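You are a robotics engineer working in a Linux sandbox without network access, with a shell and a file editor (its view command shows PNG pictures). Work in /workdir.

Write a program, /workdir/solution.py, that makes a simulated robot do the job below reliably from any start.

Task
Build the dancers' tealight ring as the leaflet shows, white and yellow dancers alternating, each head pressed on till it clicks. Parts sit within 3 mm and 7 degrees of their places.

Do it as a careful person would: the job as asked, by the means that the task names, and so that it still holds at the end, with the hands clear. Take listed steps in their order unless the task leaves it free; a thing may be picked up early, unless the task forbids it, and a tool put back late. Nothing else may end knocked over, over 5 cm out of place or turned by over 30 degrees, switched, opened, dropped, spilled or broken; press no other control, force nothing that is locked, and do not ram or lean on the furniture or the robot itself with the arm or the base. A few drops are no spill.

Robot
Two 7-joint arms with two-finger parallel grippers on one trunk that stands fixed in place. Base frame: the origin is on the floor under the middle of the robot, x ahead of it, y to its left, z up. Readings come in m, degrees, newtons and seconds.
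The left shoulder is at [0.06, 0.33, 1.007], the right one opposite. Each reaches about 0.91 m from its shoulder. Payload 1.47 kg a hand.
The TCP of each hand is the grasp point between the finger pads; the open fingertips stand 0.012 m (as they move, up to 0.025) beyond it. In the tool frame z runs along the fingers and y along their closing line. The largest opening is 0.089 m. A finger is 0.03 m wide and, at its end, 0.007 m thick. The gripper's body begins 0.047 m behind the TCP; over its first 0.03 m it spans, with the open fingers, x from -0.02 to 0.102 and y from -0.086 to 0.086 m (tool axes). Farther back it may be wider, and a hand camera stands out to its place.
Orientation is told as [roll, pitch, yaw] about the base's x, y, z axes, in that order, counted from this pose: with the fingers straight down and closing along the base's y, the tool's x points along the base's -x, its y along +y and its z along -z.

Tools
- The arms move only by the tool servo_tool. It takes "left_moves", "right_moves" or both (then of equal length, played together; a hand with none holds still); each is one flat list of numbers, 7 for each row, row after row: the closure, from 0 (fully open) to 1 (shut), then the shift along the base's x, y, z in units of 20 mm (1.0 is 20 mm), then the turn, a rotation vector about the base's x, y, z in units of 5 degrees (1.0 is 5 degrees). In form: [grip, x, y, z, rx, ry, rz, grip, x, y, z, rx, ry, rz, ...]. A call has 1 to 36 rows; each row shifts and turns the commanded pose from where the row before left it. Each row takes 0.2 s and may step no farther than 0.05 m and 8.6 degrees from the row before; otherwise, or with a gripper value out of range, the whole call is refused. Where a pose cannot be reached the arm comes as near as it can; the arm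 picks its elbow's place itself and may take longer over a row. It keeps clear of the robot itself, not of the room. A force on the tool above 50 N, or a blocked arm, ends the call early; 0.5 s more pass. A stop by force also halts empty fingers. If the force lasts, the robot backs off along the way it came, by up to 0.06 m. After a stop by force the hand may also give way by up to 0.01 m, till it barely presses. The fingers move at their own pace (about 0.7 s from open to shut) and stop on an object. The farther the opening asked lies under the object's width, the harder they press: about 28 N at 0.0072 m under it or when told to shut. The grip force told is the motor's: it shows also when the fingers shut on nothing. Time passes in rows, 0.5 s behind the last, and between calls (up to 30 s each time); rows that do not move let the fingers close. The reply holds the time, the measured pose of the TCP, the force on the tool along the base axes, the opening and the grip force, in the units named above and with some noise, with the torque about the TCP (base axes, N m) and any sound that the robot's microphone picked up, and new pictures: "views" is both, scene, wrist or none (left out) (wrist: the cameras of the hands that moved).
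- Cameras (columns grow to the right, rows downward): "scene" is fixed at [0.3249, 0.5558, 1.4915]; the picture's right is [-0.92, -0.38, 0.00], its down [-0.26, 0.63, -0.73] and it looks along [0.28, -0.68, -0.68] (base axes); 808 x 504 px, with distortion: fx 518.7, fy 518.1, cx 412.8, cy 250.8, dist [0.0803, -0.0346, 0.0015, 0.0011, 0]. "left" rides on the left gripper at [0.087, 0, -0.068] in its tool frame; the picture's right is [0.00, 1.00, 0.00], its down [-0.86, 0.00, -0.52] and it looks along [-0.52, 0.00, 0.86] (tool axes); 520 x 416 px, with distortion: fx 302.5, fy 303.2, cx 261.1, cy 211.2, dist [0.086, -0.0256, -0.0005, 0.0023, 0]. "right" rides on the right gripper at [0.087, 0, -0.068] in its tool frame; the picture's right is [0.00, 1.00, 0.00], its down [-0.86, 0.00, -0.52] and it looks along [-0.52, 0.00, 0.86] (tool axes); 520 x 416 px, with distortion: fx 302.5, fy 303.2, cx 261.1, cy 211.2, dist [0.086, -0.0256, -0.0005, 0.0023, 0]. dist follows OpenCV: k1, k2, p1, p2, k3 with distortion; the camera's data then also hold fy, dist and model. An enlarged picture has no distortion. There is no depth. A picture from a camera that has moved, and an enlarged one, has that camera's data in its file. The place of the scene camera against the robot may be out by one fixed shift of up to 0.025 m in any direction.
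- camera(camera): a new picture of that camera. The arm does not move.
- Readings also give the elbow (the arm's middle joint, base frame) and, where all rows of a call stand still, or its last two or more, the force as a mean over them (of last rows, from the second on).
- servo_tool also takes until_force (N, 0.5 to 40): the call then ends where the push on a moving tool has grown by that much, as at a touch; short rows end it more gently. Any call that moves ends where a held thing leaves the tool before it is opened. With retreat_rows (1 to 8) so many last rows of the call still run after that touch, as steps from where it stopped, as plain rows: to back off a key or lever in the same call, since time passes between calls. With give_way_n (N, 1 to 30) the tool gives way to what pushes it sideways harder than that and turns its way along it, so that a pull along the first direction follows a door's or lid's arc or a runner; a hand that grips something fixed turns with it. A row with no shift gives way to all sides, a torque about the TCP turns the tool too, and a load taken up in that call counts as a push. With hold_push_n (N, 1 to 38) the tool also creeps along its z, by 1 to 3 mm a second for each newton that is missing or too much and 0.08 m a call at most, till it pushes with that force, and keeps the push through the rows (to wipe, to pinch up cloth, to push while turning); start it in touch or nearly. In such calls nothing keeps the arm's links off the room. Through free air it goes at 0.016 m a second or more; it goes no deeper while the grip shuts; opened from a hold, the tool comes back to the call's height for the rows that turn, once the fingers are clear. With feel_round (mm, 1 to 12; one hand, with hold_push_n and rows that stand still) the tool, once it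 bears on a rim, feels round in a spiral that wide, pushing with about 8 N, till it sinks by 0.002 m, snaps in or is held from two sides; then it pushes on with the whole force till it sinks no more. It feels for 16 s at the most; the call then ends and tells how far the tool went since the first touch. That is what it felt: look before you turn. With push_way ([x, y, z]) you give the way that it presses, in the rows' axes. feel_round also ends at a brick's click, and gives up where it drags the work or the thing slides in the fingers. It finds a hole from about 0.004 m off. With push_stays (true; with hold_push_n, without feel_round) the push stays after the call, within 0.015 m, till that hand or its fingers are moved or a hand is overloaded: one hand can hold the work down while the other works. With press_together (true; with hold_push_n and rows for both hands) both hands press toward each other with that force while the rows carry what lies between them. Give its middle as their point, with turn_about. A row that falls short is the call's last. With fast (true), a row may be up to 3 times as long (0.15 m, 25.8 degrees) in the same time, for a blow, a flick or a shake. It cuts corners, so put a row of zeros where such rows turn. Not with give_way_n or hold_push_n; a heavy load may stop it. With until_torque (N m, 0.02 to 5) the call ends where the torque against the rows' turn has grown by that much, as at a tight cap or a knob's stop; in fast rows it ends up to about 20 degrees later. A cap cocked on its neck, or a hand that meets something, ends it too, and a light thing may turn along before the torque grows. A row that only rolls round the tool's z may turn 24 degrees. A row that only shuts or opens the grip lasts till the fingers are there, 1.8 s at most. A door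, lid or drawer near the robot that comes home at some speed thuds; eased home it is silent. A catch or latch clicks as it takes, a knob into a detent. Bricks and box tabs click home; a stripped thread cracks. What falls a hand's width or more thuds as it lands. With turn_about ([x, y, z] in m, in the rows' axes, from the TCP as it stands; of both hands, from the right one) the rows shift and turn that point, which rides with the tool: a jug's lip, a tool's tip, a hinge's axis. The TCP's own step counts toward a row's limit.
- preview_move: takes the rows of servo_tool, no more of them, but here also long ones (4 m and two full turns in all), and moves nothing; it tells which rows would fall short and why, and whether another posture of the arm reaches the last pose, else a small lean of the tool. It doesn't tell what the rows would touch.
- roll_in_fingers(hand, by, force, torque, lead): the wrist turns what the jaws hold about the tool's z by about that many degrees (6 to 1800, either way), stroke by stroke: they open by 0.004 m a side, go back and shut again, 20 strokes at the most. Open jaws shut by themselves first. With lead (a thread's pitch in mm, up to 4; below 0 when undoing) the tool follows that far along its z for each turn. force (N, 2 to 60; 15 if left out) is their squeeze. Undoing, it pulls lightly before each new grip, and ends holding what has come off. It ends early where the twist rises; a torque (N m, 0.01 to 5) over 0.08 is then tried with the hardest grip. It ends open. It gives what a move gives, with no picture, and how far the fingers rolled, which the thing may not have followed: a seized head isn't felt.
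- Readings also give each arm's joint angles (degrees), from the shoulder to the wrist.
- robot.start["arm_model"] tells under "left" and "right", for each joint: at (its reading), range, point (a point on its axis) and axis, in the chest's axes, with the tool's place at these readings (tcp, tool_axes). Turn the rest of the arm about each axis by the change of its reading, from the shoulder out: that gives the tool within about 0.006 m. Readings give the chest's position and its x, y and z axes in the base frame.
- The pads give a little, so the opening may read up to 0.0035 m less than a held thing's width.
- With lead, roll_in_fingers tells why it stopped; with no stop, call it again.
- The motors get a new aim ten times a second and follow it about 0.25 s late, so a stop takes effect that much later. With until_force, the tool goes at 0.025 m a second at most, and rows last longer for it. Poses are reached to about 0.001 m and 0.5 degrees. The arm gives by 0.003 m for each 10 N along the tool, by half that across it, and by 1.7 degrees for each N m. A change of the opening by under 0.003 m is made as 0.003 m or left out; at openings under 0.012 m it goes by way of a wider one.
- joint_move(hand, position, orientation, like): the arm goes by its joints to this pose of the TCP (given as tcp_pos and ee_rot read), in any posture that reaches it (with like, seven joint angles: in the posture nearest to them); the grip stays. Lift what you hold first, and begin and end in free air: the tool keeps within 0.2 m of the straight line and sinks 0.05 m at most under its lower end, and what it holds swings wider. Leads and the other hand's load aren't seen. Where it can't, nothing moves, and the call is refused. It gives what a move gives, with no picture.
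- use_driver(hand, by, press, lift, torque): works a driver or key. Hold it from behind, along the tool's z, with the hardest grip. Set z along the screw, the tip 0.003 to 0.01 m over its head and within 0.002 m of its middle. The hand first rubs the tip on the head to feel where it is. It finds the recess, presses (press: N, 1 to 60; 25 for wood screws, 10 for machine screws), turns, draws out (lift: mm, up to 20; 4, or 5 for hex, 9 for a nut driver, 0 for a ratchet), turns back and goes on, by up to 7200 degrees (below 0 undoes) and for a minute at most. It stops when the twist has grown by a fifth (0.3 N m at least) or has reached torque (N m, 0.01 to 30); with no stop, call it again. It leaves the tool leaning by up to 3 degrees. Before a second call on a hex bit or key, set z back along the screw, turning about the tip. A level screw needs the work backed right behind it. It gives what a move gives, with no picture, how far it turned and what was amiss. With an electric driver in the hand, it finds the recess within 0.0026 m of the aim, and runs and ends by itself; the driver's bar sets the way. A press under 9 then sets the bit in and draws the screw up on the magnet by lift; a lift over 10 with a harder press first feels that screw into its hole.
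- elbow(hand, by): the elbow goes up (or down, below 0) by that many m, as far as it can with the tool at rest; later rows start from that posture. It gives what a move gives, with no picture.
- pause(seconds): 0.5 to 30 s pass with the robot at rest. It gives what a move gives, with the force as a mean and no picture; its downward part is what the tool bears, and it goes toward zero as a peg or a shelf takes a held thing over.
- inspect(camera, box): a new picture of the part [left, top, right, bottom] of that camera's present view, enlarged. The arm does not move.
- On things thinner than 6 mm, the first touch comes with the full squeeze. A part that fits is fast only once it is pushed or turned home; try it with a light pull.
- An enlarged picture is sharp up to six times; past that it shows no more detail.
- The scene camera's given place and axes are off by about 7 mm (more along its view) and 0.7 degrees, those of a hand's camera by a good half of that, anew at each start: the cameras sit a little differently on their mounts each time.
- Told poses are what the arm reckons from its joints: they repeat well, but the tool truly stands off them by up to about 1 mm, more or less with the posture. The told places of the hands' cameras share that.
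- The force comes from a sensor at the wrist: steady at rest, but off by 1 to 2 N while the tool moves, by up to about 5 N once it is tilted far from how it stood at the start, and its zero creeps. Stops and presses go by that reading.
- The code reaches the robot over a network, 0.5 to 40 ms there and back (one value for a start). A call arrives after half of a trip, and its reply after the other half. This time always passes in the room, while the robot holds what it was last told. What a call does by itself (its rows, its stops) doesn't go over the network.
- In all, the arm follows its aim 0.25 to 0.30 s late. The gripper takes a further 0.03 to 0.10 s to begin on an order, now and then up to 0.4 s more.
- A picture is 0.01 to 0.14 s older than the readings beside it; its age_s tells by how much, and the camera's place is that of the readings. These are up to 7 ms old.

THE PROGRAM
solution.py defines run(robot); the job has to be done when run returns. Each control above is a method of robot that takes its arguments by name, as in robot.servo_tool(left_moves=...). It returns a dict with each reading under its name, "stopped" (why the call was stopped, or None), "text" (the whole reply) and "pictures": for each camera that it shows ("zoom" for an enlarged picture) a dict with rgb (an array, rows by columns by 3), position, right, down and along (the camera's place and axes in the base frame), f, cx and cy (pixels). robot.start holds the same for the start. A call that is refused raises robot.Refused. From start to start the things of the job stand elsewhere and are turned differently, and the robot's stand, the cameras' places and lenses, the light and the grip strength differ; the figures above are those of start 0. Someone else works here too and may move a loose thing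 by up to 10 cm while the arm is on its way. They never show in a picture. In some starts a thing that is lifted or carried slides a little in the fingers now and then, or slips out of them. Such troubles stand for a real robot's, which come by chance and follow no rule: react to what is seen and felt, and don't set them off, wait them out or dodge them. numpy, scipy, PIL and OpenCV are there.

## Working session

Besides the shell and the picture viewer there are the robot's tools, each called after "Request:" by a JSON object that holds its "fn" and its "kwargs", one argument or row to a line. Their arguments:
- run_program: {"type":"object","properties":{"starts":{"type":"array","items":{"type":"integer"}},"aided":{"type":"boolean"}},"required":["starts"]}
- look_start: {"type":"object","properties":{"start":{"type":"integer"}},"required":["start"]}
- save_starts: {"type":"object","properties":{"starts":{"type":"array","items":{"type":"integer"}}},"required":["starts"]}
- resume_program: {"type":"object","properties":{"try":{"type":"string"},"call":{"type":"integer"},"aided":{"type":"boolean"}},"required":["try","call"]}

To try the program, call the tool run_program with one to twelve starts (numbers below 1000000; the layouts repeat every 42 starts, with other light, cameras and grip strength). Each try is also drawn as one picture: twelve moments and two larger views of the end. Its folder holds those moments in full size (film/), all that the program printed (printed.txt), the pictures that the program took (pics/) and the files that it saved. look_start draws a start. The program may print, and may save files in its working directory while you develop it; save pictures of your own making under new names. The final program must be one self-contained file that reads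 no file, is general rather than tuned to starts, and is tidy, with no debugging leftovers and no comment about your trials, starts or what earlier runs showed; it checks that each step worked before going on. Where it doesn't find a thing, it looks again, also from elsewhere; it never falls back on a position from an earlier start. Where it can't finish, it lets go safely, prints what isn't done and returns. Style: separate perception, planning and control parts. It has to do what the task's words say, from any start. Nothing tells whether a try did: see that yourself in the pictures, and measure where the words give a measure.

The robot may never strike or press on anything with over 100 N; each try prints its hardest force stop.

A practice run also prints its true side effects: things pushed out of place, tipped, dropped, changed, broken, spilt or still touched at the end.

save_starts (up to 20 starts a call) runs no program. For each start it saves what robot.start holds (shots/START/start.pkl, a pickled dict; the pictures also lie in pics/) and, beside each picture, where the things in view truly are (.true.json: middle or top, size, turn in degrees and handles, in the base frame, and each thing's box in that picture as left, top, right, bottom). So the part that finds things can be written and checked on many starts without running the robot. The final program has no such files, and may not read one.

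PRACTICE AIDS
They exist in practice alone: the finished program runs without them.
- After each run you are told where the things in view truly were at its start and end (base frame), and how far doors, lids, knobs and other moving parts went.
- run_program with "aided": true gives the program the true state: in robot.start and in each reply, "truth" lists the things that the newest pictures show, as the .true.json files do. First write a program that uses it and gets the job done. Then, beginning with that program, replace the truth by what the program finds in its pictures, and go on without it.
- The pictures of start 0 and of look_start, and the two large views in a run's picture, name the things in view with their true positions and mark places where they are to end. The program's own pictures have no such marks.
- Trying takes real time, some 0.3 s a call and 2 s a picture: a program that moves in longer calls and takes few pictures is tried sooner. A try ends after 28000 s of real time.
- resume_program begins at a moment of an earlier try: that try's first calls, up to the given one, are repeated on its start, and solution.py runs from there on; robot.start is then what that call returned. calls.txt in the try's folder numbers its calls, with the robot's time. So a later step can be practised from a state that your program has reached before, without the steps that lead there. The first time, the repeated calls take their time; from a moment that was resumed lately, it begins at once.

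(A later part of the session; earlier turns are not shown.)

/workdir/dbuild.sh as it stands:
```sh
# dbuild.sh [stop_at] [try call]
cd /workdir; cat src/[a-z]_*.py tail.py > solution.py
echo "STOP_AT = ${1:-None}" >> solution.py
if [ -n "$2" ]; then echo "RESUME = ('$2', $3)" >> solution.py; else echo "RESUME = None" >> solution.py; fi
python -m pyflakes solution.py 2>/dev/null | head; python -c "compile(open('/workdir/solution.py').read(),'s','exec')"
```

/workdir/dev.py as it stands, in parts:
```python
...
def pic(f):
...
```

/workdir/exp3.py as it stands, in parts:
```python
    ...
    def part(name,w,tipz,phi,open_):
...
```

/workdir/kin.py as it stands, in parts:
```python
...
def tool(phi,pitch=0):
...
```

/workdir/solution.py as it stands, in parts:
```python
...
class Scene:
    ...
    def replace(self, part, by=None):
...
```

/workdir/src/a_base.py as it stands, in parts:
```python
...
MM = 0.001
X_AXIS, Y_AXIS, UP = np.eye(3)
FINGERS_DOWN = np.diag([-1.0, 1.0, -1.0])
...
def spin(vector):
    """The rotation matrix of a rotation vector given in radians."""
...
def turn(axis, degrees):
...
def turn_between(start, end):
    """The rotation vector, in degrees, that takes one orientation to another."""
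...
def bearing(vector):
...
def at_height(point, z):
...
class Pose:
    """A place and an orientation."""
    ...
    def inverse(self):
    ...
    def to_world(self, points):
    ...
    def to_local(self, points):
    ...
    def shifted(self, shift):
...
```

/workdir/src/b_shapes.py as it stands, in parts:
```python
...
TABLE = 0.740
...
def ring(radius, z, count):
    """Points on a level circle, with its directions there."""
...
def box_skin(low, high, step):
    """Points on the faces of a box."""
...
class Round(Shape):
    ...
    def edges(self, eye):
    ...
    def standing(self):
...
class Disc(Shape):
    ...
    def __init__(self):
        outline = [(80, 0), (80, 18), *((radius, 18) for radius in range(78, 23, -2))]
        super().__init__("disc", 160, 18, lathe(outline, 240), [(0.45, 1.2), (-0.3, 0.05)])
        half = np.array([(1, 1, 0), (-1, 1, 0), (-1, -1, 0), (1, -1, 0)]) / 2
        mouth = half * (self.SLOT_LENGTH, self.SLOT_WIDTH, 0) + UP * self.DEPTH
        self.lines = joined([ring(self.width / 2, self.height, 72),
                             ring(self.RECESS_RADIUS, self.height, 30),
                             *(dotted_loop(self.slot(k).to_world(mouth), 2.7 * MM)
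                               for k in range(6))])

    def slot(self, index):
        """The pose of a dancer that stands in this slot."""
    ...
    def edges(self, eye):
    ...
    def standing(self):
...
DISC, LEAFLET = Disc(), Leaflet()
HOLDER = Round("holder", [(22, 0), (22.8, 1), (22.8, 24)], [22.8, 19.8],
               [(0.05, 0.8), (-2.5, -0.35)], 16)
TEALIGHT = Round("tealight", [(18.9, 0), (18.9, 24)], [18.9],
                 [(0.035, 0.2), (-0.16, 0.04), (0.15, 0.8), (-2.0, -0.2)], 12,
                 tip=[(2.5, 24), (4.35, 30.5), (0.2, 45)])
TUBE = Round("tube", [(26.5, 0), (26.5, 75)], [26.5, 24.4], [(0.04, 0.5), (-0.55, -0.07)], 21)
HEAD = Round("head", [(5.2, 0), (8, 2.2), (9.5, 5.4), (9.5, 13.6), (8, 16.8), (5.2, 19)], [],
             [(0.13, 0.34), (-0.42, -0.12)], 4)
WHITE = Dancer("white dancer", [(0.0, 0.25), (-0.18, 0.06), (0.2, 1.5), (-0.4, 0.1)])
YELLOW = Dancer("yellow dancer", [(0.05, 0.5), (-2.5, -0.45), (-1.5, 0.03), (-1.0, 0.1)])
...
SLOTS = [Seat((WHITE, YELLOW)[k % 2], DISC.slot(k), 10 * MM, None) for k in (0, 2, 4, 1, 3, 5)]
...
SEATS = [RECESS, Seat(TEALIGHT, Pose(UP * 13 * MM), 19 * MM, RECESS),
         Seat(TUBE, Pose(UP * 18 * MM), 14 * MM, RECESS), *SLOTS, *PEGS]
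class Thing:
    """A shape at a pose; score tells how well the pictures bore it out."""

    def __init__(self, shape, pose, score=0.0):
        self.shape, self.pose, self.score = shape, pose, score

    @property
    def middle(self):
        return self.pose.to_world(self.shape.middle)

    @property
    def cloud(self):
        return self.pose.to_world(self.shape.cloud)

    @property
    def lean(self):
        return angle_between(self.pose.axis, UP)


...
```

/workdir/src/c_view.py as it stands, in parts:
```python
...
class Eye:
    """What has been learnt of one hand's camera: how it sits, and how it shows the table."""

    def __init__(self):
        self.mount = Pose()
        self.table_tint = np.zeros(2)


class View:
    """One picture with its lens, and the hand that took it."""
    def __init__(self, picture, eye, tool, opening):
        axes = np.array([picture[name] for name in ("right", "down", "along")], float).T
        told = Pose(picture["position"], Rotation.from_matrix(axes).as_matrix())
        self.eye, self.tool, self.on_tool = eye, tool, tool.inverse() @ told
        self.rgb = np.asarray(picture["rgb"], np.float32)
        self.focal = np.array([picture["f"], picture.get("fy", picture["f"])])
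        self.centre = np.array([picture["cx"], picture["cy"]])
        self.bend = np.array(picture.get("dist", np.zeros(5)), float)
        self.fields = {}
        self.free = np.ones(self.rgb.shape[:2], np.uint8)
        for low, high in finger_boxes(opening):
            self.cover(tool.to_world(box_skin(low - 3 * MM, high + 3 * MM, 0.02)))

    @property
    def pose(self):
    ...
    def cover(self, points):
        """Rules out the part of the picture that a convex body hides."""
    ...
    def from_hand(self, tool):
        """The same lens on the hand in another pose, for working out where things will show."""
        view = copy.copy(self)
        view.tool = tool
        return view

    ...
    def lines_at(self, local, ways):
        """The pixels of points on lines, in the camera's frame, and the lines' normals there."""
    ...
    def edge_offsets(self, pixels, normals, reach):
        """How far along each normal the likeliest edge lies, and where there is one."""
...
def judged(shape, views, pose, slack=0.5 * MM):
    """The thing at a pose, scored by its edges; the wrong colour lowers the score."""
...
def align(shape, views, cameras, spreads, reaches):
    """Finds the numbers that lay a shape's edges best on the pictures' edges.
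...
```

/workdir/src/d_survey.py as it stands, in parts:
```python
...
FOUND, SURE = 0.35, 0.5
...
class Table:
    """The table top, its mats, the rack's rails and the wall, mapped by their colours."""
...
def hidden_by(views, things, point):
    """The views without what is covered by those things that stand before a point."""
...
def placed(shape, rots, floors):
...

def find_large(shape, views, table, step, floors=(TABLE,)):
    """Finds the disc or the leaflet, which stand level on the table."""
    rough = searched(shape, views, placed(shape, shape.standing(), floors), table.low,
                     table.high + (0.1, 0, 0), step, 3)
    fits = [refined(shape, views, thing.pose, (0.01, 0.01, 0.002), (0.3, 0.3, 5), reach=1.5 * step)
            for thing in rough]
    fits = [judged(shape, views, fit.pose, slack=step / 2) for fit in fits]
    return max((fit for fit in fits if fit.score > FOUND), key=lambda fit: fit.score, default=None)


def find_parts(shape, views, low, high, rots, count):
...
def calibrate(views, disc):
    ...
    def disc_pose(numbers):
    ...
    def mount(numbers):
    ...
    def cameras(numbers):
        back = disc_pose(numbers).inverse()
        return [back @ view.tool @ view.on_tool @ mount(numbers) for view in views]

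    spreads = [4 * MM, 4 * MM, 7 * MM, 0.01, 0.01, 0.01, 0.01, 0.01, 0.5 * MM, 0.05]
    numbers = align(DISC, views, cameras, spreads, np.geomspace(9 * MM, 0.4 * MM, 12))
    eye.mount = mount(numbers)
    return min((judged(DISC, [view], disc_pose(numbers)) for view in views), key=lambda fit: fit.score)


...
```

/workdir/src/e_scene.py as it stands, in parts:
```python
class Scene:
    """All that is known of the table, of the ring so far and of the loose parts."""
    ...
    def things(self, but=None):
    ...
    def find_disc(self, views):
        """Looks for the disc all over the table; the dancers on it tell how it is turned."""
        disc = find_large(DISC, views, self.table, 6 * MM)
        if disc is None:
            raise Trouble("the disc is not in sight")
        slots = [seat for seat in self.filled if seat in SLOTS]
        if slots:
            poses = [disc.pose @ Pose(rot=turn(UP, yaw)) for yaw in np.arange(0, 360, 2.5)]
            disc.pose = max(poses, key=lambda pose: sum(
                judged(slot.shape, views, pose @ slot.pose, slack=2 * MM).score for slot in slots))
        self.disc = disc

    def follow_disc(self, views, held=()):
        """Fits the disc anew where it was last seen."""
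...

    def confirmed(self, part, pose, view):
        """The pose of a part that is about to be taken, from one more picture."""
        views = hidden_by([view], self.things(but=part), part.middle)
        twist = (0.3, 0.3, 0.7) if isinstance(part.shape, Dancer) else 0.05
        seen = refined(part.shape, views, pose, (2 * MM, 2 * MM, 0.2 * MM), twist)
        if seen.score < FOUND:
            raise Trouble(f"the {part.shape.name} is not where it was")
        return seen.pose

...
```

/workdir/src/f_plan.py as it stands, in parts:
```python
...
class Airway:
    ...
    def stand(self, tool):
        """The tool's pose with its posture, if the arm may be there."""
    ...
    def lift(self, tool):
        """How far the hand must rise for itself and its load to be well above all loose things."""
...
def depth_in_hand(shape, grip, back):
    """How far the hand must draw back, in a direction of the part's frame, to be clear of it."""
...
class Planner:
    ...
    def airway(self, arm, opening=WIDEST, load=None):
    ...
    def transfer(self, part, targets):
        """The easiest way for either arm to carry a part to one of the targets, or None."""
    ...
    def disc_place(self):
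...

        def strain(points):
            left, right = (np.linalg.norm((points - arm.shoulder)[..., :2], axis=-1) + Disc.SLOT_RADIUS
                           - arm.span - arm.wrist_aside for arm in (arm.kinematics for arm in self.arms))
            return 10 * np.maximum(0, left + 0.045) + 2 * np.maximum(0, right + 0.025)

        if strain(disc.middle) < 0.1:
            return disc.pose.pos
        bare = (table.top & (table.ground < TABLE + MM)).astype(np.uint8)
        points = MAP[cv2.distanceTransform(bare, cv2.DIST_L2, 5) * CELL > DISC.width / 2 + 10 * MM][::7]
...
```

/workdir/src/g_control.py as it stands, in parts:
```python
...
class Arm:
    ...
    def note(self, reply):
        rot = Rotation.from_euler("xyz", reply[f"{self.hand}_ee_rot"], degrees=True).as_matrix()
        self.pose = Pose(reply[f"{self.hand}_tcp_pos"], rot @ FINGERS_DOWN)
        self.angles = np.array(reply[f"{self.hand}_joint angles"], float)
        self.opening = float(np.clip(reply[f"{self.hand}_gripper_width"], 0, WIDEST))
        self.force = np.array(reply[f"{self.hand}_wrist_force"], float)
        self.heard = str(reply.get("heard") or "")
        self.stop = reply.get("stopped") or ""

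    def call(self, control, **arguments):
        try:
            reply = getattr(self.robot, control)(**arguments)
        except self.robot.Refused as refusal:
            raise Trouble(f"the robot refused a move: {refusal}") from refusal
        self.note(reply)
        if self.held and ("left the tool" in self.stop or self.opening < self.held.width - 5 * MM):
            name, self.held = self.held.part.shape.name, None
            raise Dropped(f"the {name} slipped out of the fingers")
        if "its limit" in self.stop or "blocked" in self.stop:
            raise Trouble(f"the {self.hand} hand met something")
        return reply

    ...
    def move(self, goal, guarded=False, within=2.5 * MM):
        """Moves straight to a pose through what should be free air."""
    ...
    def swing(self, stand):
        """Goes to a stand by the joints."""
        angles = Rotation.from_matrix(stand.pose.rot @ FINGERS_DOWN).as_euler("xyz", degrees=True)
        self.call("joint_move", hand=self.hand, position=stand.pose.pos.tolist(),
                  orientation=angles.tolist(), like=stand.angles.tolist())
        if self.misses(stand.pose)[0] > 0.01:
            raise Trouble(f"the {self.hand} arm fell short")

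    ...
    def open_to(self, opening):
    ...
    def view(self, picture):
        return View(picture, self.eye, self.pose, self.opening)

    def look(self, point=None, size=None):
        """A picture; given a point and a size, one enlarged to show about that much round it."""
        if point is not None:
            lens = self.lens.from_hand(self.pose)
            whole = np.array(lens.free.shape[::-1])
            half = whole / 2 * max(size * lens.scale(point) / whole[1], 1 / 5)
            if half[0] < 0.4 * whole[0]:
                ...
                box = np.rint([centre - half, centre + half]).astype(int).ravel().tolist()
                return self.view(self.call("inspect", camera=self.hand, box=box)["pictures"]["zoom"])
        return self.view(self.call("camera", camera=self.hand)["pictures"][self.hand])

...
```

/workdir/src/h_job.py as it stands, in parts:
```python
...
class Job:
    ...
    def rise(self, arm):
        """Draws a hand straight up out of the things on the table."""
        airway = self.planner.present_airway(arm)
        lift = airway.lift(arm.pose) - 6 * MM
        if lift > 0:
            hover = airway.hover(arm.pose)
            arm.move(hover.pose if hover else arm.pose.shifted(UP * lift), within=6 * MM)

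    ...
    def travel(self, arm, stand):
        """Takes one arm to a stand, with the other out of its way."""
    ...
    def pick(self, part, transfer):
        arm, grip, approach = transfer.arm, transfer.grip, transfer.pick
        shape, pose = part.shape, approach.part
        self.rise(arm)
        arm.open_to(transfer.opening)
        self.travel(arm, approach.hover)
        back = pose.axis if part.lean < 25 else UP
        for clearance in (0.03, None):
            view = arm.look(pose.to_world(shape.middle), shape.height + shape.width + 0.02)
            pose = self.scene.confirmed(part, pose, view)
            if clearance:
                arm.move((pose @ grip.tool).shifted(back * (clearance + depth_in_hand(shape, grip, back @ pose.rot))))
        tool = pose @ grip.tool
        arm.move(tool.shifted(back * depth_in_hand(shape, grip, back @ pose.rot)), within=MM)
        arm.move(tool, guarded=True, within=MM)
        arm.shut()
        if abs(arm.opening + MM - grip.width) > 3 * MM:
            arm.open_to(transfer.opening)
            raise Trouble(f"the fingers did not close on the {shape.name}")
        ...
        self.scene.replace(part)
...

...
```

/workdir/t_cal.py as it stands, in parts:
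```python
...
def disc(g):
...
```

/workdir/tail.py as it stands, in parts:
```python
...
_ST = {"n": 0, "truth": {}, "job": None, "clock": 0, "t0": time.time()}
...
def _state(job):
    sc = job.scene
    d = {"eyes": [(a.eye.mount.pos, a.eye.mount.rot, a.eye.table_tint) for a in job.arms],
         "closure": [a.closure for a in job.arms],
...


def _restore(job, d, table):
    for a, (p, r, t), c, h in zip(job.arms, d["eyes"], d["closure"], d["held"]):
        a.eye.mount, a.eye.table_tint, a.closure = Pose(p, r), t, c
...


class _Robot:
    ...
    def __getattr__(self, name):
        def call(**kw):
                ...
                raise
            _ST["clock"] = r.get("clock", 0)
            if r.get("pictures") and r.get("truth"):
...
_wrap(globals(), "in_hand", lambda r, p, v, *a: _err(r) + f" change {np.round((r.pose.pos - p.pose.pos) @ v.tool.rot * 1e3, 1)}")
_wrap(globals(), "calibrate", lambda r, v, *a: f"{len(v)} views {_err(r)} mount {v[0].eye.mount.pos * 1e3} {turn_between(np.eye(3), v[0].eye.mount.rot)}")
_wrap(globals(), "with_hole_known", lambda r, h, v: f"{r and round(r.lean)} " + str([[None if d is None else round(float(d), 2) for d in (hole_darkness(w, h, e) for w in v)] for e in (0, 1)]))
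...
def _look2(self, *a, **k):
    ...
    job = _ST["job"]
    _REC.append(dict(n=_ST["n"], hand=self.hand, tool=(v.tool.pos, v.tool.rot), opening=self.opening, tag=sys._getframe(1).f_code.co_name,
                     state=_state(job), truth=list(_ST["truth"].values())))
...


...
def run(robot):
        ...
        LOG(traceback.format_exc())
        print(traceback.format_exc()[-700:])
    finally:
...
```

Request:
{"fn": "run_program", "kwargs": {
  "starts": [3],
  "aided": true
}}

```text
start 3: the program ran to its end; ended at 8 s after 4 calls; force stops 0; side effects: none; picture: runs/011_start3/film.png
truly, at the start (base frame, m): slotted disc middle [0.618, 0.009, 0.749], turned -83.0 degrees; dancer middle [0.509, 0.33, 0.791], turned -93.0 degrees; dancer middle [0.579, 0.327, 0.791], turned -93.0 degrees; dancer middle [0.649, 0.324, 0.791], turned -93.0 degrees; dancer middle [0.644, 0.234, 0.791], turned -93.0 degrees; dancer middle [0.574, 0.237, 0.791], turned -93.0 degrees; dancer middle [0.505, 0.24, 0.791], turned -93.0 degrees; brass holder middle [0.452, -0.231, 0.752], turned -137.0 degrees; battery tealight middle [0.666, -0.384, 0.763], turned 118.0 degrees; clear tube shade middle [0.682, -0.224, 0.785], turned -94.0 degrees; bead head middle [0.849, -0.256, 0.749], turned 121.0 degrees; bead head middle [0.44, -0.344, 0.749], turned 58.0 degrees; bead head middle [0.461, -0.301, 0.749], turned -132.0 degrees; bead head middle [0.457, -0.141, 0.749], turned -32.0 degrees; bead head middle [0.583, -0.218, 0.757], turned -94.0 degrees; bead head middle [0.642, -0.314, 0.757], turned -23.0 degrees
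truly, at the end (base frame, m): slotted disc middle [0.618, 0.009, 0.749], turned -83.0 degrees; dancer middle [0.509, 0.33, 0.791], turned -93.0 degrees; dancer middle [0.579, 0.327, 0.791], turned -93.0 degrees; dancer middle [0.649, 0.324, 0.791], turned -93.0 degrees; dancer middle [0.644, 0.234, 0.791], turned -93.0 degrees; dancer middle [0.574, 0.237, 0.791], turned -93.0 degrees; dancer middle [0.505, 0.24, 0.791], turned -93.0 degrees; brass holder middle [0.452, -0.231, 0.752], turned -137.0 degrees; battery tealight middle [0.666, -0.384, 0.763], turned 118.0 degrees; clear tube shade middle [0.682, -0.224, 0.785], turned -94.0 degrees; bead head middle [0.44, -0.344, 0.749], turned 58.0 degrees; bead head middle [0.461, -0.301, 0.749], turned -132.0 degrees; bead head middle [0.457, -0.141, 0.749], turned -32.0 degrees; bead head middle [0.583, -0.218, 0.757], turned -94.0 degrees; bead head middle [0.642, -0.314, 0.757], turned -23.0 degrees; board of dancers middle [0.577, 0.282, 0.749], turned -93.0 degrees
get_to_know
    views = self.survey()
  File "solution.py", line 1588, in survey
    views.append(arm.look())
                 ~~~~~~~~^^
  File "solution.py", line 1965, in _look2
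    v = _look(self, *a, **k)
  File "solution.py", line 1527, in look
    return self.view(self.call("camera", camera=self.hand)["pictures"][self.hand])
                     ~~~~~~~~~^^^^^^^^^^^^^^^^^^^^^^^^^^^^
  File "solution.py", line 1456, in call
    self.note(reply)
    ~~~~~~~~~^^^^^^^
  File "solution.py", line 1443, in note
    rot = Rotation.from_euler("xyz", reply[f"{self.hand}_ee_rot"], degrees=True).as_matrix()
                                     ~~~~~^^^^^^^^^^^^^^^^^^^^^^^
KeyError: 'left_ee_rot'

filled None calls 4 clock 0 real 9
```

```bash
cd /workdir; cat > lint.py <<'E'
import ast,sys,builtins,symtable
src=open(sys.argv[1]).read();tree=ast.parse(src);top=symtable.symtable(src,'s','exec')
defined={s.get_name() for s in top.get_symbols() if s.is_assigned() or s.is_imported() or s.is_namespace()}|set(dir(builtins))
used=set()
def walk(t):
    for s in t.get_symbols():
        if s.is_referenced() and (s.is_global() or t is top):
            used.add(s.get_name())
            if s.get_name() not in defined: print('undefined',s.get_name(),'in',t.get_name())
        if t is not top and t.get_type()=='function' and s.is_assigned() and not s.is_referenced() and not s.is_parameter() and s.is_local() and not s.get_name().startswith(('_','.')) and not any(s.get_name() in [q.get_name() for q in c.get_symbols()] for c in t.get_children()): print('unused local',s.get_name(),'in',t.get_name())
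    for c in t.get_children(): walk(c)
walk(top)
attrs={n.attr for n in ast.walk(tree) if isinstance(n,ast.Attribute) and isinstance(n.ctx,ast.Load)}
if len(sys.argv)>2:
    print('unused globals',sorted(n for n in defined-set(dir(builtins))-used if n!='run'))
    print('unused methods',[f.name for c in tree.body if isinstance(c,ast.ClassDef) for f in c.body if isinstance(f,ast.FunctionDef) and f.name not in attrs and not f.name.startswith('__')])
    print('long lines',[i+1 for i,l in enumerate(src.split('\n')) if len(l)>110])
E
sed -i 's/^python -m pyflakes.*/python lint.py solution.py/' dbuild.sh
python - <<'E'
def sub(f,a,b):
    s=open(f).read();assert s.count(a)==1,(f,a,s.count(a));open(f,'w').write(s.replace(a,b))
f='/workdir/src/g_control.py'
sub(f,'''                return self.view(self.call("inspect", camera=self.hand, box=box)["pictures"]["zoom"])
        return self.view(self.call("camera", camera=self.hand)["pictures"][self.hand])''','''                return self.view(self.robot.inspect(camera=self.hand, box=box)["pictures"]["zoom"])
        return self.view(self.robot.camera(camera=self.hand)["pictures"][self.hand])''')
sub('/workdir/tail.py','''_ST["clock"] = r.get("clock", 0)''','''_ST["clock"] = r.get("clock", _ST["clock"])''')
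sub('/workdir/tail.py','''[-700:])''','''[-200:])''')
E
cat > ed.py <<'E'
def sub(f,a,b):
    f=f if '/' in f or f=='tail.py' else __import__('glob').glob(f'/workdir/src/{f}_*.py')[0]
    s=open(f).read();assert s.count(a)==1,(f,a[:80],s.count(a));open(f,'w').write(s.replace(a,b))
E
bash dbuild.sh
```

```text
unused local rim in __init__
unused local back in cameras
unused local centre in searched
unused local corner in find_again
unused local step in find_again
unused local back in cameras
unused local hiding in sought
unused local start in alike_poses
unused local side in all_round
unused local lifts in onto_seat
```

Request:
{"fn": "run_program", "kwargs": {
  "starts": [3],
  "aided": true
}}

```text
start 3: the program ran to its end; ended at 91 s after 54 calls; force stops 0; side effects: none; picture: runs/012_start3/film.png
truly, at the start (base frame, m): slotted disc middle [0.618, 0.009, 0.749], turned -83.0 degrees; dancer middle [0.509, 0.33, 0.791], turned -93.0 degrees; dancer middle [0.579, 0.327, 0.791], turned -93.0 degrees; dancer middle [0.649, 0.324, 0.791], turned -93.0 degrees; dancer middle [0.644, 0.234, 0.791], turned -93.0 degrees; dancer middle [0.574, 0.237, 0.791], turned -93.0 degrees; dancer middle [0.505, 0.24, 0.791], turned -93.0 degrees; brass holder middle [0.452, -0.231, 0.752], turned -137.0 degrees; battery tealight middle [0.666, -0.384, 0.763], turned 118.0 degrees; clear tube shade middle [0.682, -0.224, 0.785], turned -94.0 degrees; bead head middle [0.849, -0.256, 0.749], turned 121.0 degrees; bead head middle [0.44, -0.344, 0.749], turned 58.0 degrees; bead head middle [0.461, -0.301, 0.749], turned -132.0 degrees; bead head middle [0.457, -0.141, 0.749], turned -32.0 degrees; bead head middle [0.583, -0.218, 0.757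], turned -94.0 degrees; bead head middle [0.642, -0.314, 0.757], turned -23.0 degrees
truly, at the end (base frame, m): slotted disc middle [0.618, 0.009, 0.749], turned -83.0 degrees; dancer middle [0.509, 0.33, 0.791], turned -93.0 degrees; dancer middle [0.579, 0.327, 0.791], turned -93.0 degrees; dancer middle [0.649, 0.324, 0.791], turned -93.0 degrees; dancer middle [0.644, 0.234, 0.791], turned -93.0 degrees; dancer middle [0.574, 0.237, 0.791], turned -93.0 degrees; dancer middle [0.505, 0.24, 0.791], turned -93.0 degrees; brass holder middle [0.452, -0.231, 0.752], turned -137.0 degrees; battery tealight middle [0.666, -0.384, 0.763], turned 118.0 degrees; clear tube shade middle [0.682, -0.224, 0.785], turned -94.0 degrees; bead head middle [0.44, -0.344, 0.749], turned 58.0 degrees; bead head middle [0.461, -0.301, 0.749], turned -132.0 degrees; bead head middle [0.457, -0.141, 0.749], turned -32.0 degrees; bead head middle [0.583, -0.218, 0.757], turned -94.0 degrees; bead head middle [0.642, -0.314, 0.757], turned -23.0 degrees; board of dancers middle [0.577, 0.282, 0.749], turned -93.0 degrees
n.py", line 1926, in g
    r = f(*a, **k)
  File "solution.py", line 952, in confirmed
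    raise Trouble(f"the {part.shape.name} is not where it was")
<run_path>.Trouble: the disc is not where it was

filled 0 calls 54 clock 91.3 real 83
```

```bash
cd /workdir; cat runs/012_start3/log.txt | cut -c1-220 | tail -130
```

```text
[  1    2.9]     . joint l   -> [0.2696 0.4998 1.1294] F [-0.1 -0.5 -0.1] w 0.0887  
[  2    6.5]     . joint r   -> [ 0.2998 -0.3298  1.13  ] F [0.1 0.1 0. ] w 0.0887  
[  3    8.0]     . joint l   -> [0.4004 0.3296 1.0967] F [ 0.2 -0.1 -0.1] w 0.0887  
[  4    8.0]     look survey
[  5   10.6]     . joint l   -> [0.6595 0.3303 1.0974] F [-0.1  0.1  0.2] w 0.0887  
[  6   10.6]     look survey
[  7   13.2]     . joint l   -> [0.2702 0.4999 1.1298] F [ 0.1 -0.3  0. ] w 0.0887  
[  8   14.8]     . joint r   -> [ 0.4001 -0.3     1.0969] F [ 0.  -0.4  0.1] w 0.0887  
[  9   14.8]     look survey
[ 10   16.8]     . joint r   -> [ 0.6609 -0.2997  1.0969] F [ 0.2 -0.7  0.5] w 0.0887  
[ 11   16.8]     look survey
[ 12   19.1]     . joint r   -> [ 0.6609 -0.0015  1.0965] F [ 0.1 -0.1  0.3] w 0.0887  
[ 13   19.1]     look survey
[ 14   21.5]     . joint r   -> [ 0.4003 -0.0001  1.097 ] F [ 0.4 -0.3  0.3] w 0.0887  
[ 15   21.5]     look survey
[ 16   23.7]     . joint r   -> [ 0.2996 -0.3296  1.1302] F [0.3 0.2 0.1] w 0.0887  
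[ 16   23.7] find_disc disc [0.6225 0.0099 0.751 ] lean 0.5 yaw 6.9 sc 0.70 | err [4.5 0.9 2. ] tilt 0 yaw -83.0 ; leaflet [0.8093 0.0682 0.8733] lean 0.2 yaw -18.3 sc 0.83 (1.9s)
[ 17   31.3]     . joint l   -> [0.6271 0.009  0.8867] F [-0.2 -0.2 -0.4] w 0.0887  
[ 18   31.3]     look calibrate
[ 19   32.9]     . joint l   -> [0.6665 0.0868 0.9853] F [-0.3 -0.6  0.5] w 0.0887  
[ 20   32.9]     look calibrate
[ 21   35.1]     . joint l   -> [0.6203 0.0142 0.8865] F [-0.2 -0.1  0.1] w 0.0887  
[ 22   35.1]     look calibrate
[ 23   38.0]     . joint l   -> [0.5506 0.0096 0.8669] F [0.1 0.1 0.2] w 0.0887  
[ 24   38.0]     look calibrate
[ 25   38.7]     . servo l 1r g0.00 d[ 0.  0. 10.]  -> [0.5503 0.0098 0.8763] F [0.1 0.1 0.2] w 0.0887  
[ 26   40.7]     . joint l   -> [0.6425 0.0451 0.998 ] F [-0.2 -0.2  0.2] w 0.0887  
[ 27   40.7]     look calibrate
[ 28   42.7]     . joint l   -> [0.6244 0.0064 0.8862] F [0.  0.1 0. ] w 0.0887  
[ 29   42.7]     look calibrate
[ 29   42.7] calibrate 6 views disc [0.619  0.0086 0.7479] lean 0.5 yaw 6.5 sc 0.85 | err [ 1.  -0.4 -1.1] tilt 0 yaw -83.0 mount [1.2061 1.4772 3.5535] [-0.1095 -0.242   0.5692] (0.2s)
[ 30   47.4]     . joint l   -> [0.2698 0.5003 1.13  ] F [-0.2 -0.2  0.1] w 0.0887  
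[ 31   51.1]     . joint r   -> [0.6209 0.0132 0.8843] F [ 0.1 -0.2 -0.1] w 0.0887  
[ 32   51.1]     look calibrate
[ 33   52.9]     . joint r   -> [0.6055 0.0303 0.9969] F [ 0.2 -0.4 -0.1] w 0.0887  
[ 34   52.9]     look calibrate
[ 35   55.0]     . joint r   -> [0.6144 0.0086 0.8845] F [ 0.2  0.1 -0.1] w 0.0887  
[ 36   55.0]     look calibrate
[ 37   57.8]     . joint r   -> [ 0.5843 -0.0547  0.864 ] F [ 0.2  0.2 -0.2] w 0.0887  
[ 38   57.8]     look calibrate
[ 39   58.5]     . servo r 1r g0.00 d[ 0.   0.  11.6]  -> [ 0.584  -0.0547  0.8743] F [ 0.   0.2 -0.2] w 0.0887  
[ 40   60.7]     . joint r   -> [0.5981 0.0433 0.9954] F [ 0.1 -0.1  0. ] w 0.0887  
[ 41   60.7]     look calibrate
[ 42   62.7]     . joint r   -> [0.6235 0.0087 0.8838] F [ 0.2 -0.1  0.2] w 0.0887  
[ 43   62.7]     look calibrate
[ 43   62.7] calibrate 6 views disc [0.6186 0.0089 0.7471] lean 0.5 yaw 6.9 sc 0.86 | err [ 0.6 -0.1 -1.9] tilt 0 yaw -83.0 mount [1.0475 2.5998 0.0627] [ 0.0947  0.1137 -0.2981] (0.2s)
[ 44   72.1]     . joint r   -> [ 0.2996 -0.3301  1.1299] F [0.2 0.2 0.1] w 0.0887  
[ 45   76.0]     . joint l   -> [0.5096 0.3743 1.0067] F [ 0.  -0.1  0.2] w 0.0887  
[ 46   76.0]     look take_stock
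[ 47   81.4]     . joint l   -> [0.5094 0.2739 1.0064] F [ 0.1 -0.2  0.1] w 0.0887  
[ 48   81.4]     look take_stock
[ 48   81.4] list_loose 
        holder [ 0.4532 -0.229   0.7508] lean 1.8 yaw 0.2 sc 0.91
        tealight [ 0.6666 -0.3825  0.7647] lean 0.7 yaw -0.3 sc 0.88
        head [ 0.8488 -0.2559  0.7471] lean 0.1 yaw -0.0 sc 0.77
        tube [ 0.683  -0.2229  0.7845] lean 0.2 yaw 0.2 sc 0.77
        head [ 0.4605 -0.2999  0.7476] lean 0.1 yaw -0.0 sc 0.74
        head [ 0.4581 -0.1389  0.7482] lean 0.1 yaw -0.0 sc 0.74
        head [ 0.4393 -0.3425  0.7456] lean 0.3 yaw 0.0 sc 0.73
        head [ 0.5832 -0.2164  0.7565] lean 0.1 yaw 0.0 sc 0.67
        head [ 0.6426 -0.3124  0.756 ] lean 0.3 yaw -0.0 sc 0.63
        white dancer [0.5094 0.3312 0.7913] lean 0.4 yaw 87.3 sc 0.55
        yellow dancer [0.5045 0.2413 0.791 ] lean 0.4 yaw 87.1 sc 0.53
        yellow dancer [0.579  0.3272 0.7912] lean 0.6 yaw 87.5 sc 0.52
        white dancer [0.5741 0.2374 0.7908] lean 0.4 yaw 87.6 sc 0.52
        yellow dancer [0.644  0.2332 0.7907] lean 0.2 yaw 87.2 sc 0.50
        white dancer [0.649  0.3232 0.7909] lean 0.3 yaw 87.2 sc 0.49
        tealight [0.881  0.2326 0.7656] lean 3.1 yaw -0.4 sc 0.49
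        head [ 0.5136 -0.2973  0.7459] lean 0.2 yaw -0.0 sc 0.41
        head [0.6757 0.3622 0.747 ] lean 0.1 yaw 0.0 sc 0.36 (0.0s)
[ 48   81.4] disc_place [0.594 0.02  0.74 ] (0.0s)
[ 48   81.4] shifting right grip [ 0. 49. 31.] pitch 0 open 0.078 [[0.589 0.048 0.769] tilt 0 cam 37 c1] [[0.565 0.059 0.771] tilt 0 cam 37 c1] (0.5s)
[ 49   85.0]     . servo r 2r g0.12 d[0. 0. 0.]  -> [ 0.2996 -0.33    1.13  ] F [0.2 0.1 0. ] w 0.0781  
[ 50   87.4]     . joint l   -> [0.2692 0.5004 1.1301] F [ 0.3 -0.1  0.5] w 0.0887  
[ 51   89.9]     . joint r   -> [0.5887 0.0483 0.8757] F [0.2 0.1 0. ] w 0.0781  
[ 52   89.9]     look pick
[ 52   89.9] confirmed disc [0.6187 0.0087 0.7471] lean 0.5 yaw 36.9 sc 0.00 | err [ 0.7 -0.3 -1.9] tilt 0 yaw -83.0 (0.0s)
[ 53   91.3]     . servo r 3r g0.12 d[  0.4  -0.9 -66.7]  -> [0.5893 0.0471 0.8084] F [ 0.4  0.1 -0.1] w 0.0781  
[ 54   91.3]     look pick
[ 54   91.3] confirmed TROUBLE the disc is not where it was
[ 54   91.3] Traceback (most recent call last):
  File "solution.py", line 2002, in run
    job.work()
    ~~~~~~~~^^
  File "solution.py", line 1822, in work
    while self.step():
          ~~~~~~~~~^^
  File "solution.py", line 1984, in _step2
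    return _step(self)
  File "solution.py", line 1812, in step
    self.make_room()
    ~~~~~~~~~~~~~~^^
  File "solution.py", line 1732, in make_room
    self.move_disc(place)
    ~~~~~~~~~~~~~~^^^^^^^
  File "solution.py", line 1738, in move_disc
    self.pick(disc, transfer)
    ~~~~~~~~~^^^^^^^^^^^^^^^^
  File "solution.py", line 1674, in pick
    pose = self.scene.confirmed(part, pose, view)
  File "solution.py", line 1926, in g
    r = f(*a, **k)
  File "solution.py", line 952, in confirmed
    raise Trouble(f"the {part.shape.name} is not where it was")
<run_path>.Trouble: the disc is not where it was

[ 54   91.3] END real 83
```

```bash
cd /workdir; cat >> dv.py <<'E'
_SHAPES = {s.name: s for s in (DISC, LEAFLET, HOLDER, TEALIGHT, TUBE, HEAD, WHITE, YELLOW)}
def up(t): return None if t is None else Thing(_SHAPES[t[0]], Pose(t[1], t[2]), t[3])
class Run:
    def __init__(s,name):
        s.dir='/workdir/runs/'+name;s.d=pickle.load(open(s.dir+'/rec.pkl','rb'));s.looks={l['n']:l for l in s.d['looks']}
        s.off=0
    def eye(s,hand,n=None):
        st=s.looks[n or max(s.looks)]['state'];p,r,t=st['eyes'][hand=='right'];e=Eye();e.mount=Pose(p,r);e.table_tint=t;return e
    def view(s,n,eye=None):
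        l=s.looks[n];f=glob.glob(f'{s.dir}/pics/{n:03d}_*.png');assert len(f)==1,(n,f)
        return View(pic(f[0]),eye or s.eye(l['hand']),Pose(*l['tool']),l['opening'])
    def tagged(s,tag,hand=None): return [n for n,l in s.looks.items() if l['tag']==tag and hand in(None,l['hand'])]
    def scene(s,n):
        d=s.looks[n]['state'];sc=Scene.__new__(Scene);sc.table=Table.__new__(Table);vars(sc.table).update(s.d['table'])
        sc.leaflet,sc.disc,sc.loose=up(d['leaflet']),up(d['disc']),[up(t) for t in d['loose']];sc.filled=[SEATS[k] for k in d['filled']];return sc
    def load(s,n):
        l=s.looks[n];h=l['state']['held'][l['hand']=='right'];t=up(h[0]);return Thing(t.shape,Pose(*l['tool'])@t.pose)
    def truth(s,n,name=None): return [t for t in s.looks[n]['truth'] if name in(None,t['name'])]
E
cat > t6.py <<'E'
from dv import *
R=Run('012_start3')
for hand in('left','right'):
    V=[R.view(n,Eye()) for n in R.tagged('calibrate',hand)]
    base=Pose((.618,.009,.74),turn(UP,7))
    for name,sl in(('all',slice(None)),('rim',slice(0,72)),('inner',slice(72,None))):
      S=copy.copy(DISC);S.lines=tuple(c[sl] for c in DISC.lines)
      for zs,ss in((.003,0),(1e-5,.01),(.003,.01)):
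        def cams(x):
            back=Pose(base.pos+x[6:9],spin(UP*x[9])@base.rot).inverse();o=[]
            for v in V:
                c=back@v.tool@v.on_tool@Pose(x[:3],spin(x[3:6]));o.append(c.shifted((c.pos-UP*.018)*x[10]))
            return o
        x=align(S,V,cams,[.004,.004,.007,.01,.01,.01,.01,.01,zs,.05,ss],np.geomspace(9*MM,.4*MM,14))
        res=[]
        for v,c in zip(V,cams(x)):
            P,W=S.edges(c.pos);px,nm=v.lines_at(c.to_local(P),W@c.rot);o,f=v.edge_offsets(px,nm,1.5);res+=list(o[f])
        print(hand,name,'mount',x[:3]*1e3,np.degrees(x[3:6]),'disc',x[6:9]*1e3,'scale',round(-x[10]*100,2),'mad px',round(np.median(np.abs(res)),3))
E
python t6.py
```

```text
Traceback (most recent call last):
  File "/workdir/t6.py", line 4, in <module>
    V=[R.view(n,Eye()) for n in R.tagged('calibrate',hand)]
       ~~~~~~^^^^^^^^^
  File "/workdir/dv.py", line 25, in view
    l=s.looks[n];f=glob.glob(f'{s.dir}/pics/{n:03d}_*.png');assert len(f)==1,(n,f)
                                                                   ^^^^^^^^^
AssertionError: (20, [])
```

```bash
cd /workdir; ls runs/012_start3/pics | grep png | tr '\n' ' '; ls runs/012_start3 runs/007_start1/pics | grep -v json | tr '\n' ' '; tail -3 runs/012_start3/printed.txt
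```

```text
000_left.png 000_right.png 000_scene.png 005_left.png 007_left.png 011_right.png 013_right.png 016_right.png 018_right.png 022_left.png 024_left.png 026_left.png 029_left.png 032_left.png 034_left.png 038_right.png 041_right.png 043_right.png 045_right.png 049_right.png 051_right.png 055_left.png 058_left.png 063_zoom.png 065_right.png runs/007_start1/pics: 000_left.png 000_right.png 000_scene.png 039_right.png 042_right.png 044_right.png 047_right.png 049_right.png 052_right.png 056_left.png 058_left.png 061_left.png 063_left.png 065_left.png 068_left.png 077_left.png 118_left.png 126_left.png 133_left.png 140_left.png  runs/012_start3: calls.txt film film.png log.txt pics printed.txt rec.pkl solution.py <run_path>.Trouble: the disc is not where it was

filled 0 calls 54 clock 91.3 real 83
```

```bash
cd /workdir; python - <<'E'
from ed import sub
sub('/workdir/dv.py',"f=glob.glob(f'{s.dir}/pics/{n:03d}_*.png');assert len(f)==1,(n,f)","f=[s.files[sorted(s.looks).index(n)]]")
sub('/workdir/dv.py',"        s.off=0","        s.files=sorted((f for f in glob.glob(s.dir+'/pics/*.png') if not os.path.basename(f).startswith('000_')),key=lambda f:int(os.path.basename(f).split('_')[0]));s.files=s.files[len(s.files)-len(s.looks):]")
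E
python t6.py
```

```text
left all mount [1.2562 1.3453 3.7389] [-0.1239 -0.1974  0.2665] disc [ 1.0113 -0.4301 -1.3657] scale -0.0 mad px 0.185
left all mount [1.2368 2.4508 2.0214] [ 0.0103 -0.193   0.2636] disc [ 0.8528 -0.3961 -0.0048] scale 0.28 mad px 0.285
left all mount [1.2528 1.2728 4.0817] [-0.1274 -0.1976  0.2698] disc [ 1.0178 -0.4268 -1.374 ] scale -0.16 mad px 0.19
left rim mount [1.2375 1.2682 4.1558] [-0.1343 -0.198   0.3144] disc [ 1.013  -0.4175 -2.1081] scale -0.0 mad px 0.164
left rim mount [0.7073 2.317  2.0253] [-0.0483 -0.0996  0.3969] disc [ 0.5979 -0.2399 -0.0011] scale -0.03 mad px 0.315
left rim mount [1.2381 1.2715 4.141 ] [-0.1341 -0.1998  0.3224] disc [ 1.0134 -0.4168 -2.1131] scale 0.01 mad px 0.163
left inner mount [1.2369 1.3835 3.6299] [-0.122  -0.1947  0.2686] disc [ 1.0053 -0.4243 -1.0516] scale -0.0 mad px 0.181
left inner mount [1.2723 2.3332 1.663 ] [-0.0208 -0.196   0.2247] disc [ 0.8781 -0.4187 -0.0032] scale 0.52 mad px 0.256
left inner mount [1.2327 1.3866 3.6003] [-0.1223 -0.1945  0.2738] disc [ 1.0054 -0.4239 -1.0551] scale 0.01 mad px 0.179
right all mount [1.025  2.5974 0.1418] [ 0.097   0.1077 -0.2274] disc [ 0.6458 -0.066  -1.9433] scale -0.0 mad px 0.16
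right all mount [ 1.1787  3.6015 -2.08  ] [ 0.1228  0.0806 -0.2202] disc [ 0.4918 -0.1782 -0.0038] scale 0.18 mad px 0.319
right all mount [1.0184 2.476  0.7257] [ 0.0922  0.107  -0.2189] disc [ 0.6483 -0.0654 -1.9647] scale -0.26 mad px 0.159
right rim mount [0.9558 2.3539 0.5171] [ 0.0417  0.0763 -0.0148] disc [ 0.6198 -0.0206 -2.718 ] scale -0.0 mad px 0.174
right rim mount [ 1.0337  4.7974 -2.1252] [ 0.3145  0.1088 -0.2179] disc [ 0.5192 -0.1633 -0.001 ] scale 0.08 mad px 0.306
right rim mount [0.9508 2.3793 0.2614] [ 0.0372  0.0786 -0.019 ] disc [ 0.6182 -0.0186 -2.7173] scale 0.12 mad px 0.169
right inner mount [1.0014 2.6314 0.0866] [ 0.099   0.1363 -0.3514] disc [ 0.6537 -0.0765 -1.7038] scale -0.0 mad px 0.149
right inner mount [ 1.1739  3.5014 -2.331 ] [ 0.1029  0.0927 -0.288 ] disc [ 0.5205 -0.1995 -0.0031] scale 0.38 mad px 0.249
right inner mount [0.9936 2.4715 0.8601] [ 0.093   0.1358 -0.343 ] disc [ 0.6564 -0.0735 -1.7423] scale -0.34 mad px 0.145
```

```bash
cd /workdir; python - <<'E'
from ed import sub
sub('b','''ring(self.width / 2, self.height, 72),''','''ring(self.width / 2, self.height - MM, 72),''')
sub('c','''    """What has been learnt of one hand's camera: how it sits, and how it shows the table."""

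    def __init__(self):
        self.mount = Pose()
''','''    """What is learnt of a hand's camera: how it sits and how it shows the table's colour.

    bias is how far the hand truly stands off its told place.
    """

    def __init__(self):
        self.mount = Pose()
        self.bias = np.zeros(3)
''')
sub('c','''        self.eye, self.tool, self.on_tool = eye, tool, tool.inverse() @ told
''','''        self.eye, self.told_tool, self.on_tool = eye, tool, tool.inverse() @ told
''')
sub('c','''            self.cover(tool.to_world(box_skin(low - 3 * MM, high + 3 * MM, 0.02)))

''','''            self.cover(self.tool.to_world(box_skin(low - MM, high + MM, 0.02)))

    @property
    def tool(self):
        return self.told_tool.shifted(self.eye.bias)

''')
sub('c','''        view.tool = tool
''','''        view.told_tool = tool
''')
sub('d','''    fits = [judged(shape, views, fit.pose, slack=step / 2) for fit in fits]
    return max((fit for fit in fits if fit.score > FOUND), key=lambda fit: fit.score, default=None)
''','''    fits = [judged(shape, views, fit.pose, slack=step / 2) for fit in fits]
    best = max((fit for fit in fits if fit.score > FOUND), key=lambda fit: fit.score, default=None)
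    return best and Thing(shape, levelled(best.pose), best.score)
''')
sub('d','''def find_large(shape, views, table, step, floors=(TABLE,)):''','''def levelled(pose):
    return Pose(at_height(pose.pos, TABLE), turn(UP, bearing(pose.rot[:, 0])))


def find_large(shape, views, table, step):''')
sub('d','''placed(shape, shape.standing(), floors), table.low,''','''placed(shape, shape.standing(), [TABLE]), table.low,''')
sub('d','''        return [back @ view.tool @ view.on_tool @ mount(numbers) for view in views]

    spreads = [4 * MM, 4 * MM, 7 * MM, 0.01, 0.01, 0.01, 0.01, 0.01, 0.5 * MM, 0.05]
    numbers = align(DISC, views, cameras, spreads, np.geomspace(9 * MM, 0.4 * MM, 12))
    eye.mount = mount(numbers)
    return min((judged(DISC, [view], disc_pose(numbers)) for view in views), key=lambda fit: fit.score)
''','''        return [back @ view.told_tool @ view.on_tool @ mount(numbers) for view in views]

    spreads = [4 * MM, 4 * MM, 7 * MM, 0.01, 0.01, 0.01, 0.01, 0.01, 1.5 * MM, 0.05]
    numbers = align(DISC, views, cameras, spreads, np.geomspace(9 * MM, 0.4 * MM, 12))
    eye.mount, eye.bias = mount(numbers), -UP * numbers[8]
    pose = levelled(disc_pose(numbers))
    return min((judged(DISC, [view], pose) for view in views), key=lambda fit: fit.score)
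''')
sub('e','''        self.disc = disc

    def seen_at_seat''','''        self.disc = Thing(DISC, levelled(disc.pose), disc.score)

    def seen_at_seat''')
sub('e','''    def confirmed(self, part, pose, view):
        """The pose of a part that is about to be taken, from one more picture."""
        views = hidden_by([view], self.things(but=part), part.middle)
        twist = (0.3, 0.3, 0.7) if isinstance(part.shape, Dancer) else 0.05
''','''    def confirmed(self, part, pose, view):
        """The pose of a part that is about to be taken, from one more picture."""
        views = hidden_by([view], self.things(but=part), part.middle)
        twist = 0.05 if isinstance(part.shape, Round) else (0.2, 0.2, 0.7)
''')
sub('g','''        self.pose = Pose(reply[f"{self.hand}_tcp_pos"], rot @ FINGERS_DOWN)
''','''        self.told = Pose(reply[f"{self.hand}_tcp_pos"], rot @ FINGERS_DOWN)
''')
sub('g','''    def call(self, control''','''    @property
    def pose(self):
        return self.told.shifted(self.eye.bias)

    def call(self, control''')
sub('g','''position=stand.pose.pos.tolist(),''','''position=(stand.pose.pos - self.eye.bias).tolist(),''')
sub('g','''View(picture, self.eye, self.pose, self.opening)''','''View(picture, self.eye, self.told, self.opening)''')
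sub('g','''self.lens.from_hand(self.pose)''','''self.lens.from_hand(self.told)''')
sub('h','''        lift = airway.lift(arm.pose) - 6 * MM
        if lift > 0:
''','''        lift = airway.lift(arm.pose)
        if lift > 15 * MM:
''')
sub('h','''        arm, grip, approach = transfer.arm, transfer.grip, transfer.pick
        shape, pose = part.shape, approach.part
        self.rise(arm)
        arm.open_to(transfer.opening)
        self.travel(arm, approach.hover)
        back = pose.axis if part.lean < 25 else UP
        for clearance in (0.03, None):
            view = arm.look(pose.to_world(shape.middle), shape.height + shape.width + 0.02)
            pose = self.scene.confirmed(part, pose, view)
            if clearance:
                arm.move((pose @ grip.tool).shifted(back * (clearance + depth_in_hand(shape, grip, back @ pose.rot))))
        tool = pose @ grip.tool
        arm.move(tool.shifted(back * depth_in_hand(shape, grip, back @ pose.rot)), within=MM)
        arm.move(tool, guarded=True, within=MM)
''','''        arm, grip, approach = transfer.arm, transfer.grip, transfer.pick
        shape, pose = part.shape, part.pose
        turned = pose.inverse() @ approach.part
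        back = pose.axis if part.lean < 25 else UP
        back = back * depth_in_hand(shape, grip, back @ approach.part.rot)
        self.rise(arm)
        arm.open_to(transfer.opening)
        self.travel(arm, approach.hover)
        for near in (False, True):
            if near:
                arm.move((pose @ turned @ grip.tool).shifted(back + UP * 8 * MM))
            view = arm.look(pose.to_world(shape.middle), shape.height + shape.width + 0.02)
            pose = self.scene.confirmed(part, pose, view)
        pose = pose @ turned
        arm.move((pose @ grip.tool).shifted(back), within=MM)
        arm.move(pose @ grip.tool, guarded=True, within=1.5 * MM)
''')
sub('f','''        def strain(points):
            left, right = (np.linalg.norm((points - arm.shoulder)[..., :2], axis=-1) + Disc.SLOT_RADIUS
                           - arm.span - arm.wrist_aside for arm in (arm.kinematics for arm in self.arms))
            return 10 * np.maximum(0, left + 0.045) + 2 * np.maximum(0, right + 0.025)

        if strain(disc.middle) < 0.1:
            return disc.pose.pos
''','''        slots = np.array([disc.pose.rot @ slot.pose.pos for slot in SLOTS])

        def spare(points, arm):
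            far = np.linalg.norm((points[..., None, :] + slots - arm.shoulder)[..., :2], axis=-1).max(axis=-1)
            return arm.span + arm.wrist_aside - far

        def strain(points):
            left, right = (spare(points, arm.kinematics) for arm in self.arms)
            return 10 * np.maximum(0, 0.04 - left) + 2 * np.maximum(0, 0.02 - right)

        if strain(disc.middle) < 0.2:
            return disc.pose.pos
''')
sub('tail.py','''a.eye.mount.rot, a.eye.table_tint) for a''','''a.eye.mount.rot, a.eye.table_tint, a.eye.bias) for a''')
sub('tail.py','''for a, (p, r, t), c, h in''','''for a, (p, r, t, a.eye.bias), c, h in''')
sub('tail.py','''tool=(v.tool.pos, v.tool.rot)''','''tool=(v.told_tool.pos, v.tool.rot)''')
sub('tail.py','''{turn_between(np.eye(3), v[0].eye.mount.rot)}")''','''{turn_between(np.eye(3), v[0].eye.mount.rot)} bias {v[0].eye.bias[2]*1e3:.1f}")''')
sub('/workdir/dv.py',"p,r,t=st['eyes'][hand=='right'];e=Eye();","p,r,t,b=st['eyes'][hand=='right'];e=Eye();e.bias=b;")
sub('/workdir/dv.py',"Pose(*l['tool'])@t.pose","Pose(*l['tool']).shifted(s.eye(l['hand']).bias)@t.pose")
sub('/workdir/lint.py',"print('unused local',s.get_name(),'in',t.get_name())","pass")
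E
bash dbuild.sh
```

```text
(no output)
```

Request:
{"fn": "run_program", "kwargs": {
  "starts": [3],
  "aided": true
}}

```text
start 3: the program ran to its end; ended at 234 s after 185 calls; force stops 0; side effects: none; picture: runs/013_start3/film.png
truly, at the start (base frame, m): slotted disc middle [0.618, 0.009, 0.749], turned -83.0 degrees; dancer middle [0.509, 0.33, 0.791], turned -93.0 degrees; dancer middle [0.579, 0.327, 0.791], turned -93.0 degrees; dancer middle [0.649, 0.324, 0.791], turned -93.0 degrees; dancer middle [0.644, 0.234, 0.791], turned -93.0 degrees; dancer middle [0.574, 0.237, 0.791], turned -93.0 degrees; dancer middle [0.505, 0.24, 0.791], turned -93.0 degrees; brass holder middle [0.452, -0.231, 0.752], turned -137.0 degrees; battery tealight middle [0.666, -0.384, 0.763], turned 118.0 degrees; clear tube shade middle [0.682, -0.224, 0.785], turned -94.0 degrees; bead head middle [0.849, -0.256, 0.749], turned 121.0 degrees; bead head middle [0.44, -0.344, 0.749], turned 58.0 degrees; bead head middle [0.461, -0.301, 0.749], turned -132.0 degrees; bead head middle [0.457, -0.141, 0.749], turned -32.0 degrees; bead head middle [0.583, -0.218, 0.757], turned -94.0 degrees; bead head middle [0.642, -0.314, 0.757], turned -23.0 degrees
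truly, at the end (base frame, m): slotted disc middle [0.62, 0.01, 0.749], turned -83.0 degrees; dancer middle [0.681, 0.017, 0.791], turned 97.0 degrees; dancer middle [0.579, 0.327, 0.791], turned -93.0 degrees; dancer middle [0.649, 0.324, 0.791], turned -93.0 degrees; dancer middle [0.644, 0.234, 0.791], turned -93.0 degrees; dancer middle [0.575, 0.239, 0.792], turned -91.0 degrees; dancer middle [0.505, 0.24, 0.791], turned -93.0 degrees; brass holder middle [0.62, 0.01, 0.76], turned -112.0 degrees; battery tealight middle [0.62, 0.011, 0.775], turned 156.0 degrees; clear tube shade middle [0.62, 0.01, 0.795], turned -74.0 degrees; bead head middle [0.44, -0.344, 0.749], turned 58.0 degrees; bead head middle [0.461, -0.301, 0.749], turned -132.0 degrees; bead head middle [0.457, -0.141, 0.749], turned -32.0 degrees; bead head middle [0.583, -0.218, 0.757], turned -94.0 degrees; bead head middle [0.642, -0.314, 0.757], turned -23.0 degrees; board of dancers middle [0.577, 0.282, 0.749], turned -93.0 degrees
^^^^^^^^^^^^^^^^^^^^^^^^^^^^^^^^^^
  File "solution.py", line 1482, in call
    raise Dropped(f"the {name} slipped out of the fingers")
<run_path>.Dropped: the white dancer slipped out of the fingers

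filled 4 calls 185 clock 233.5 real 184
```

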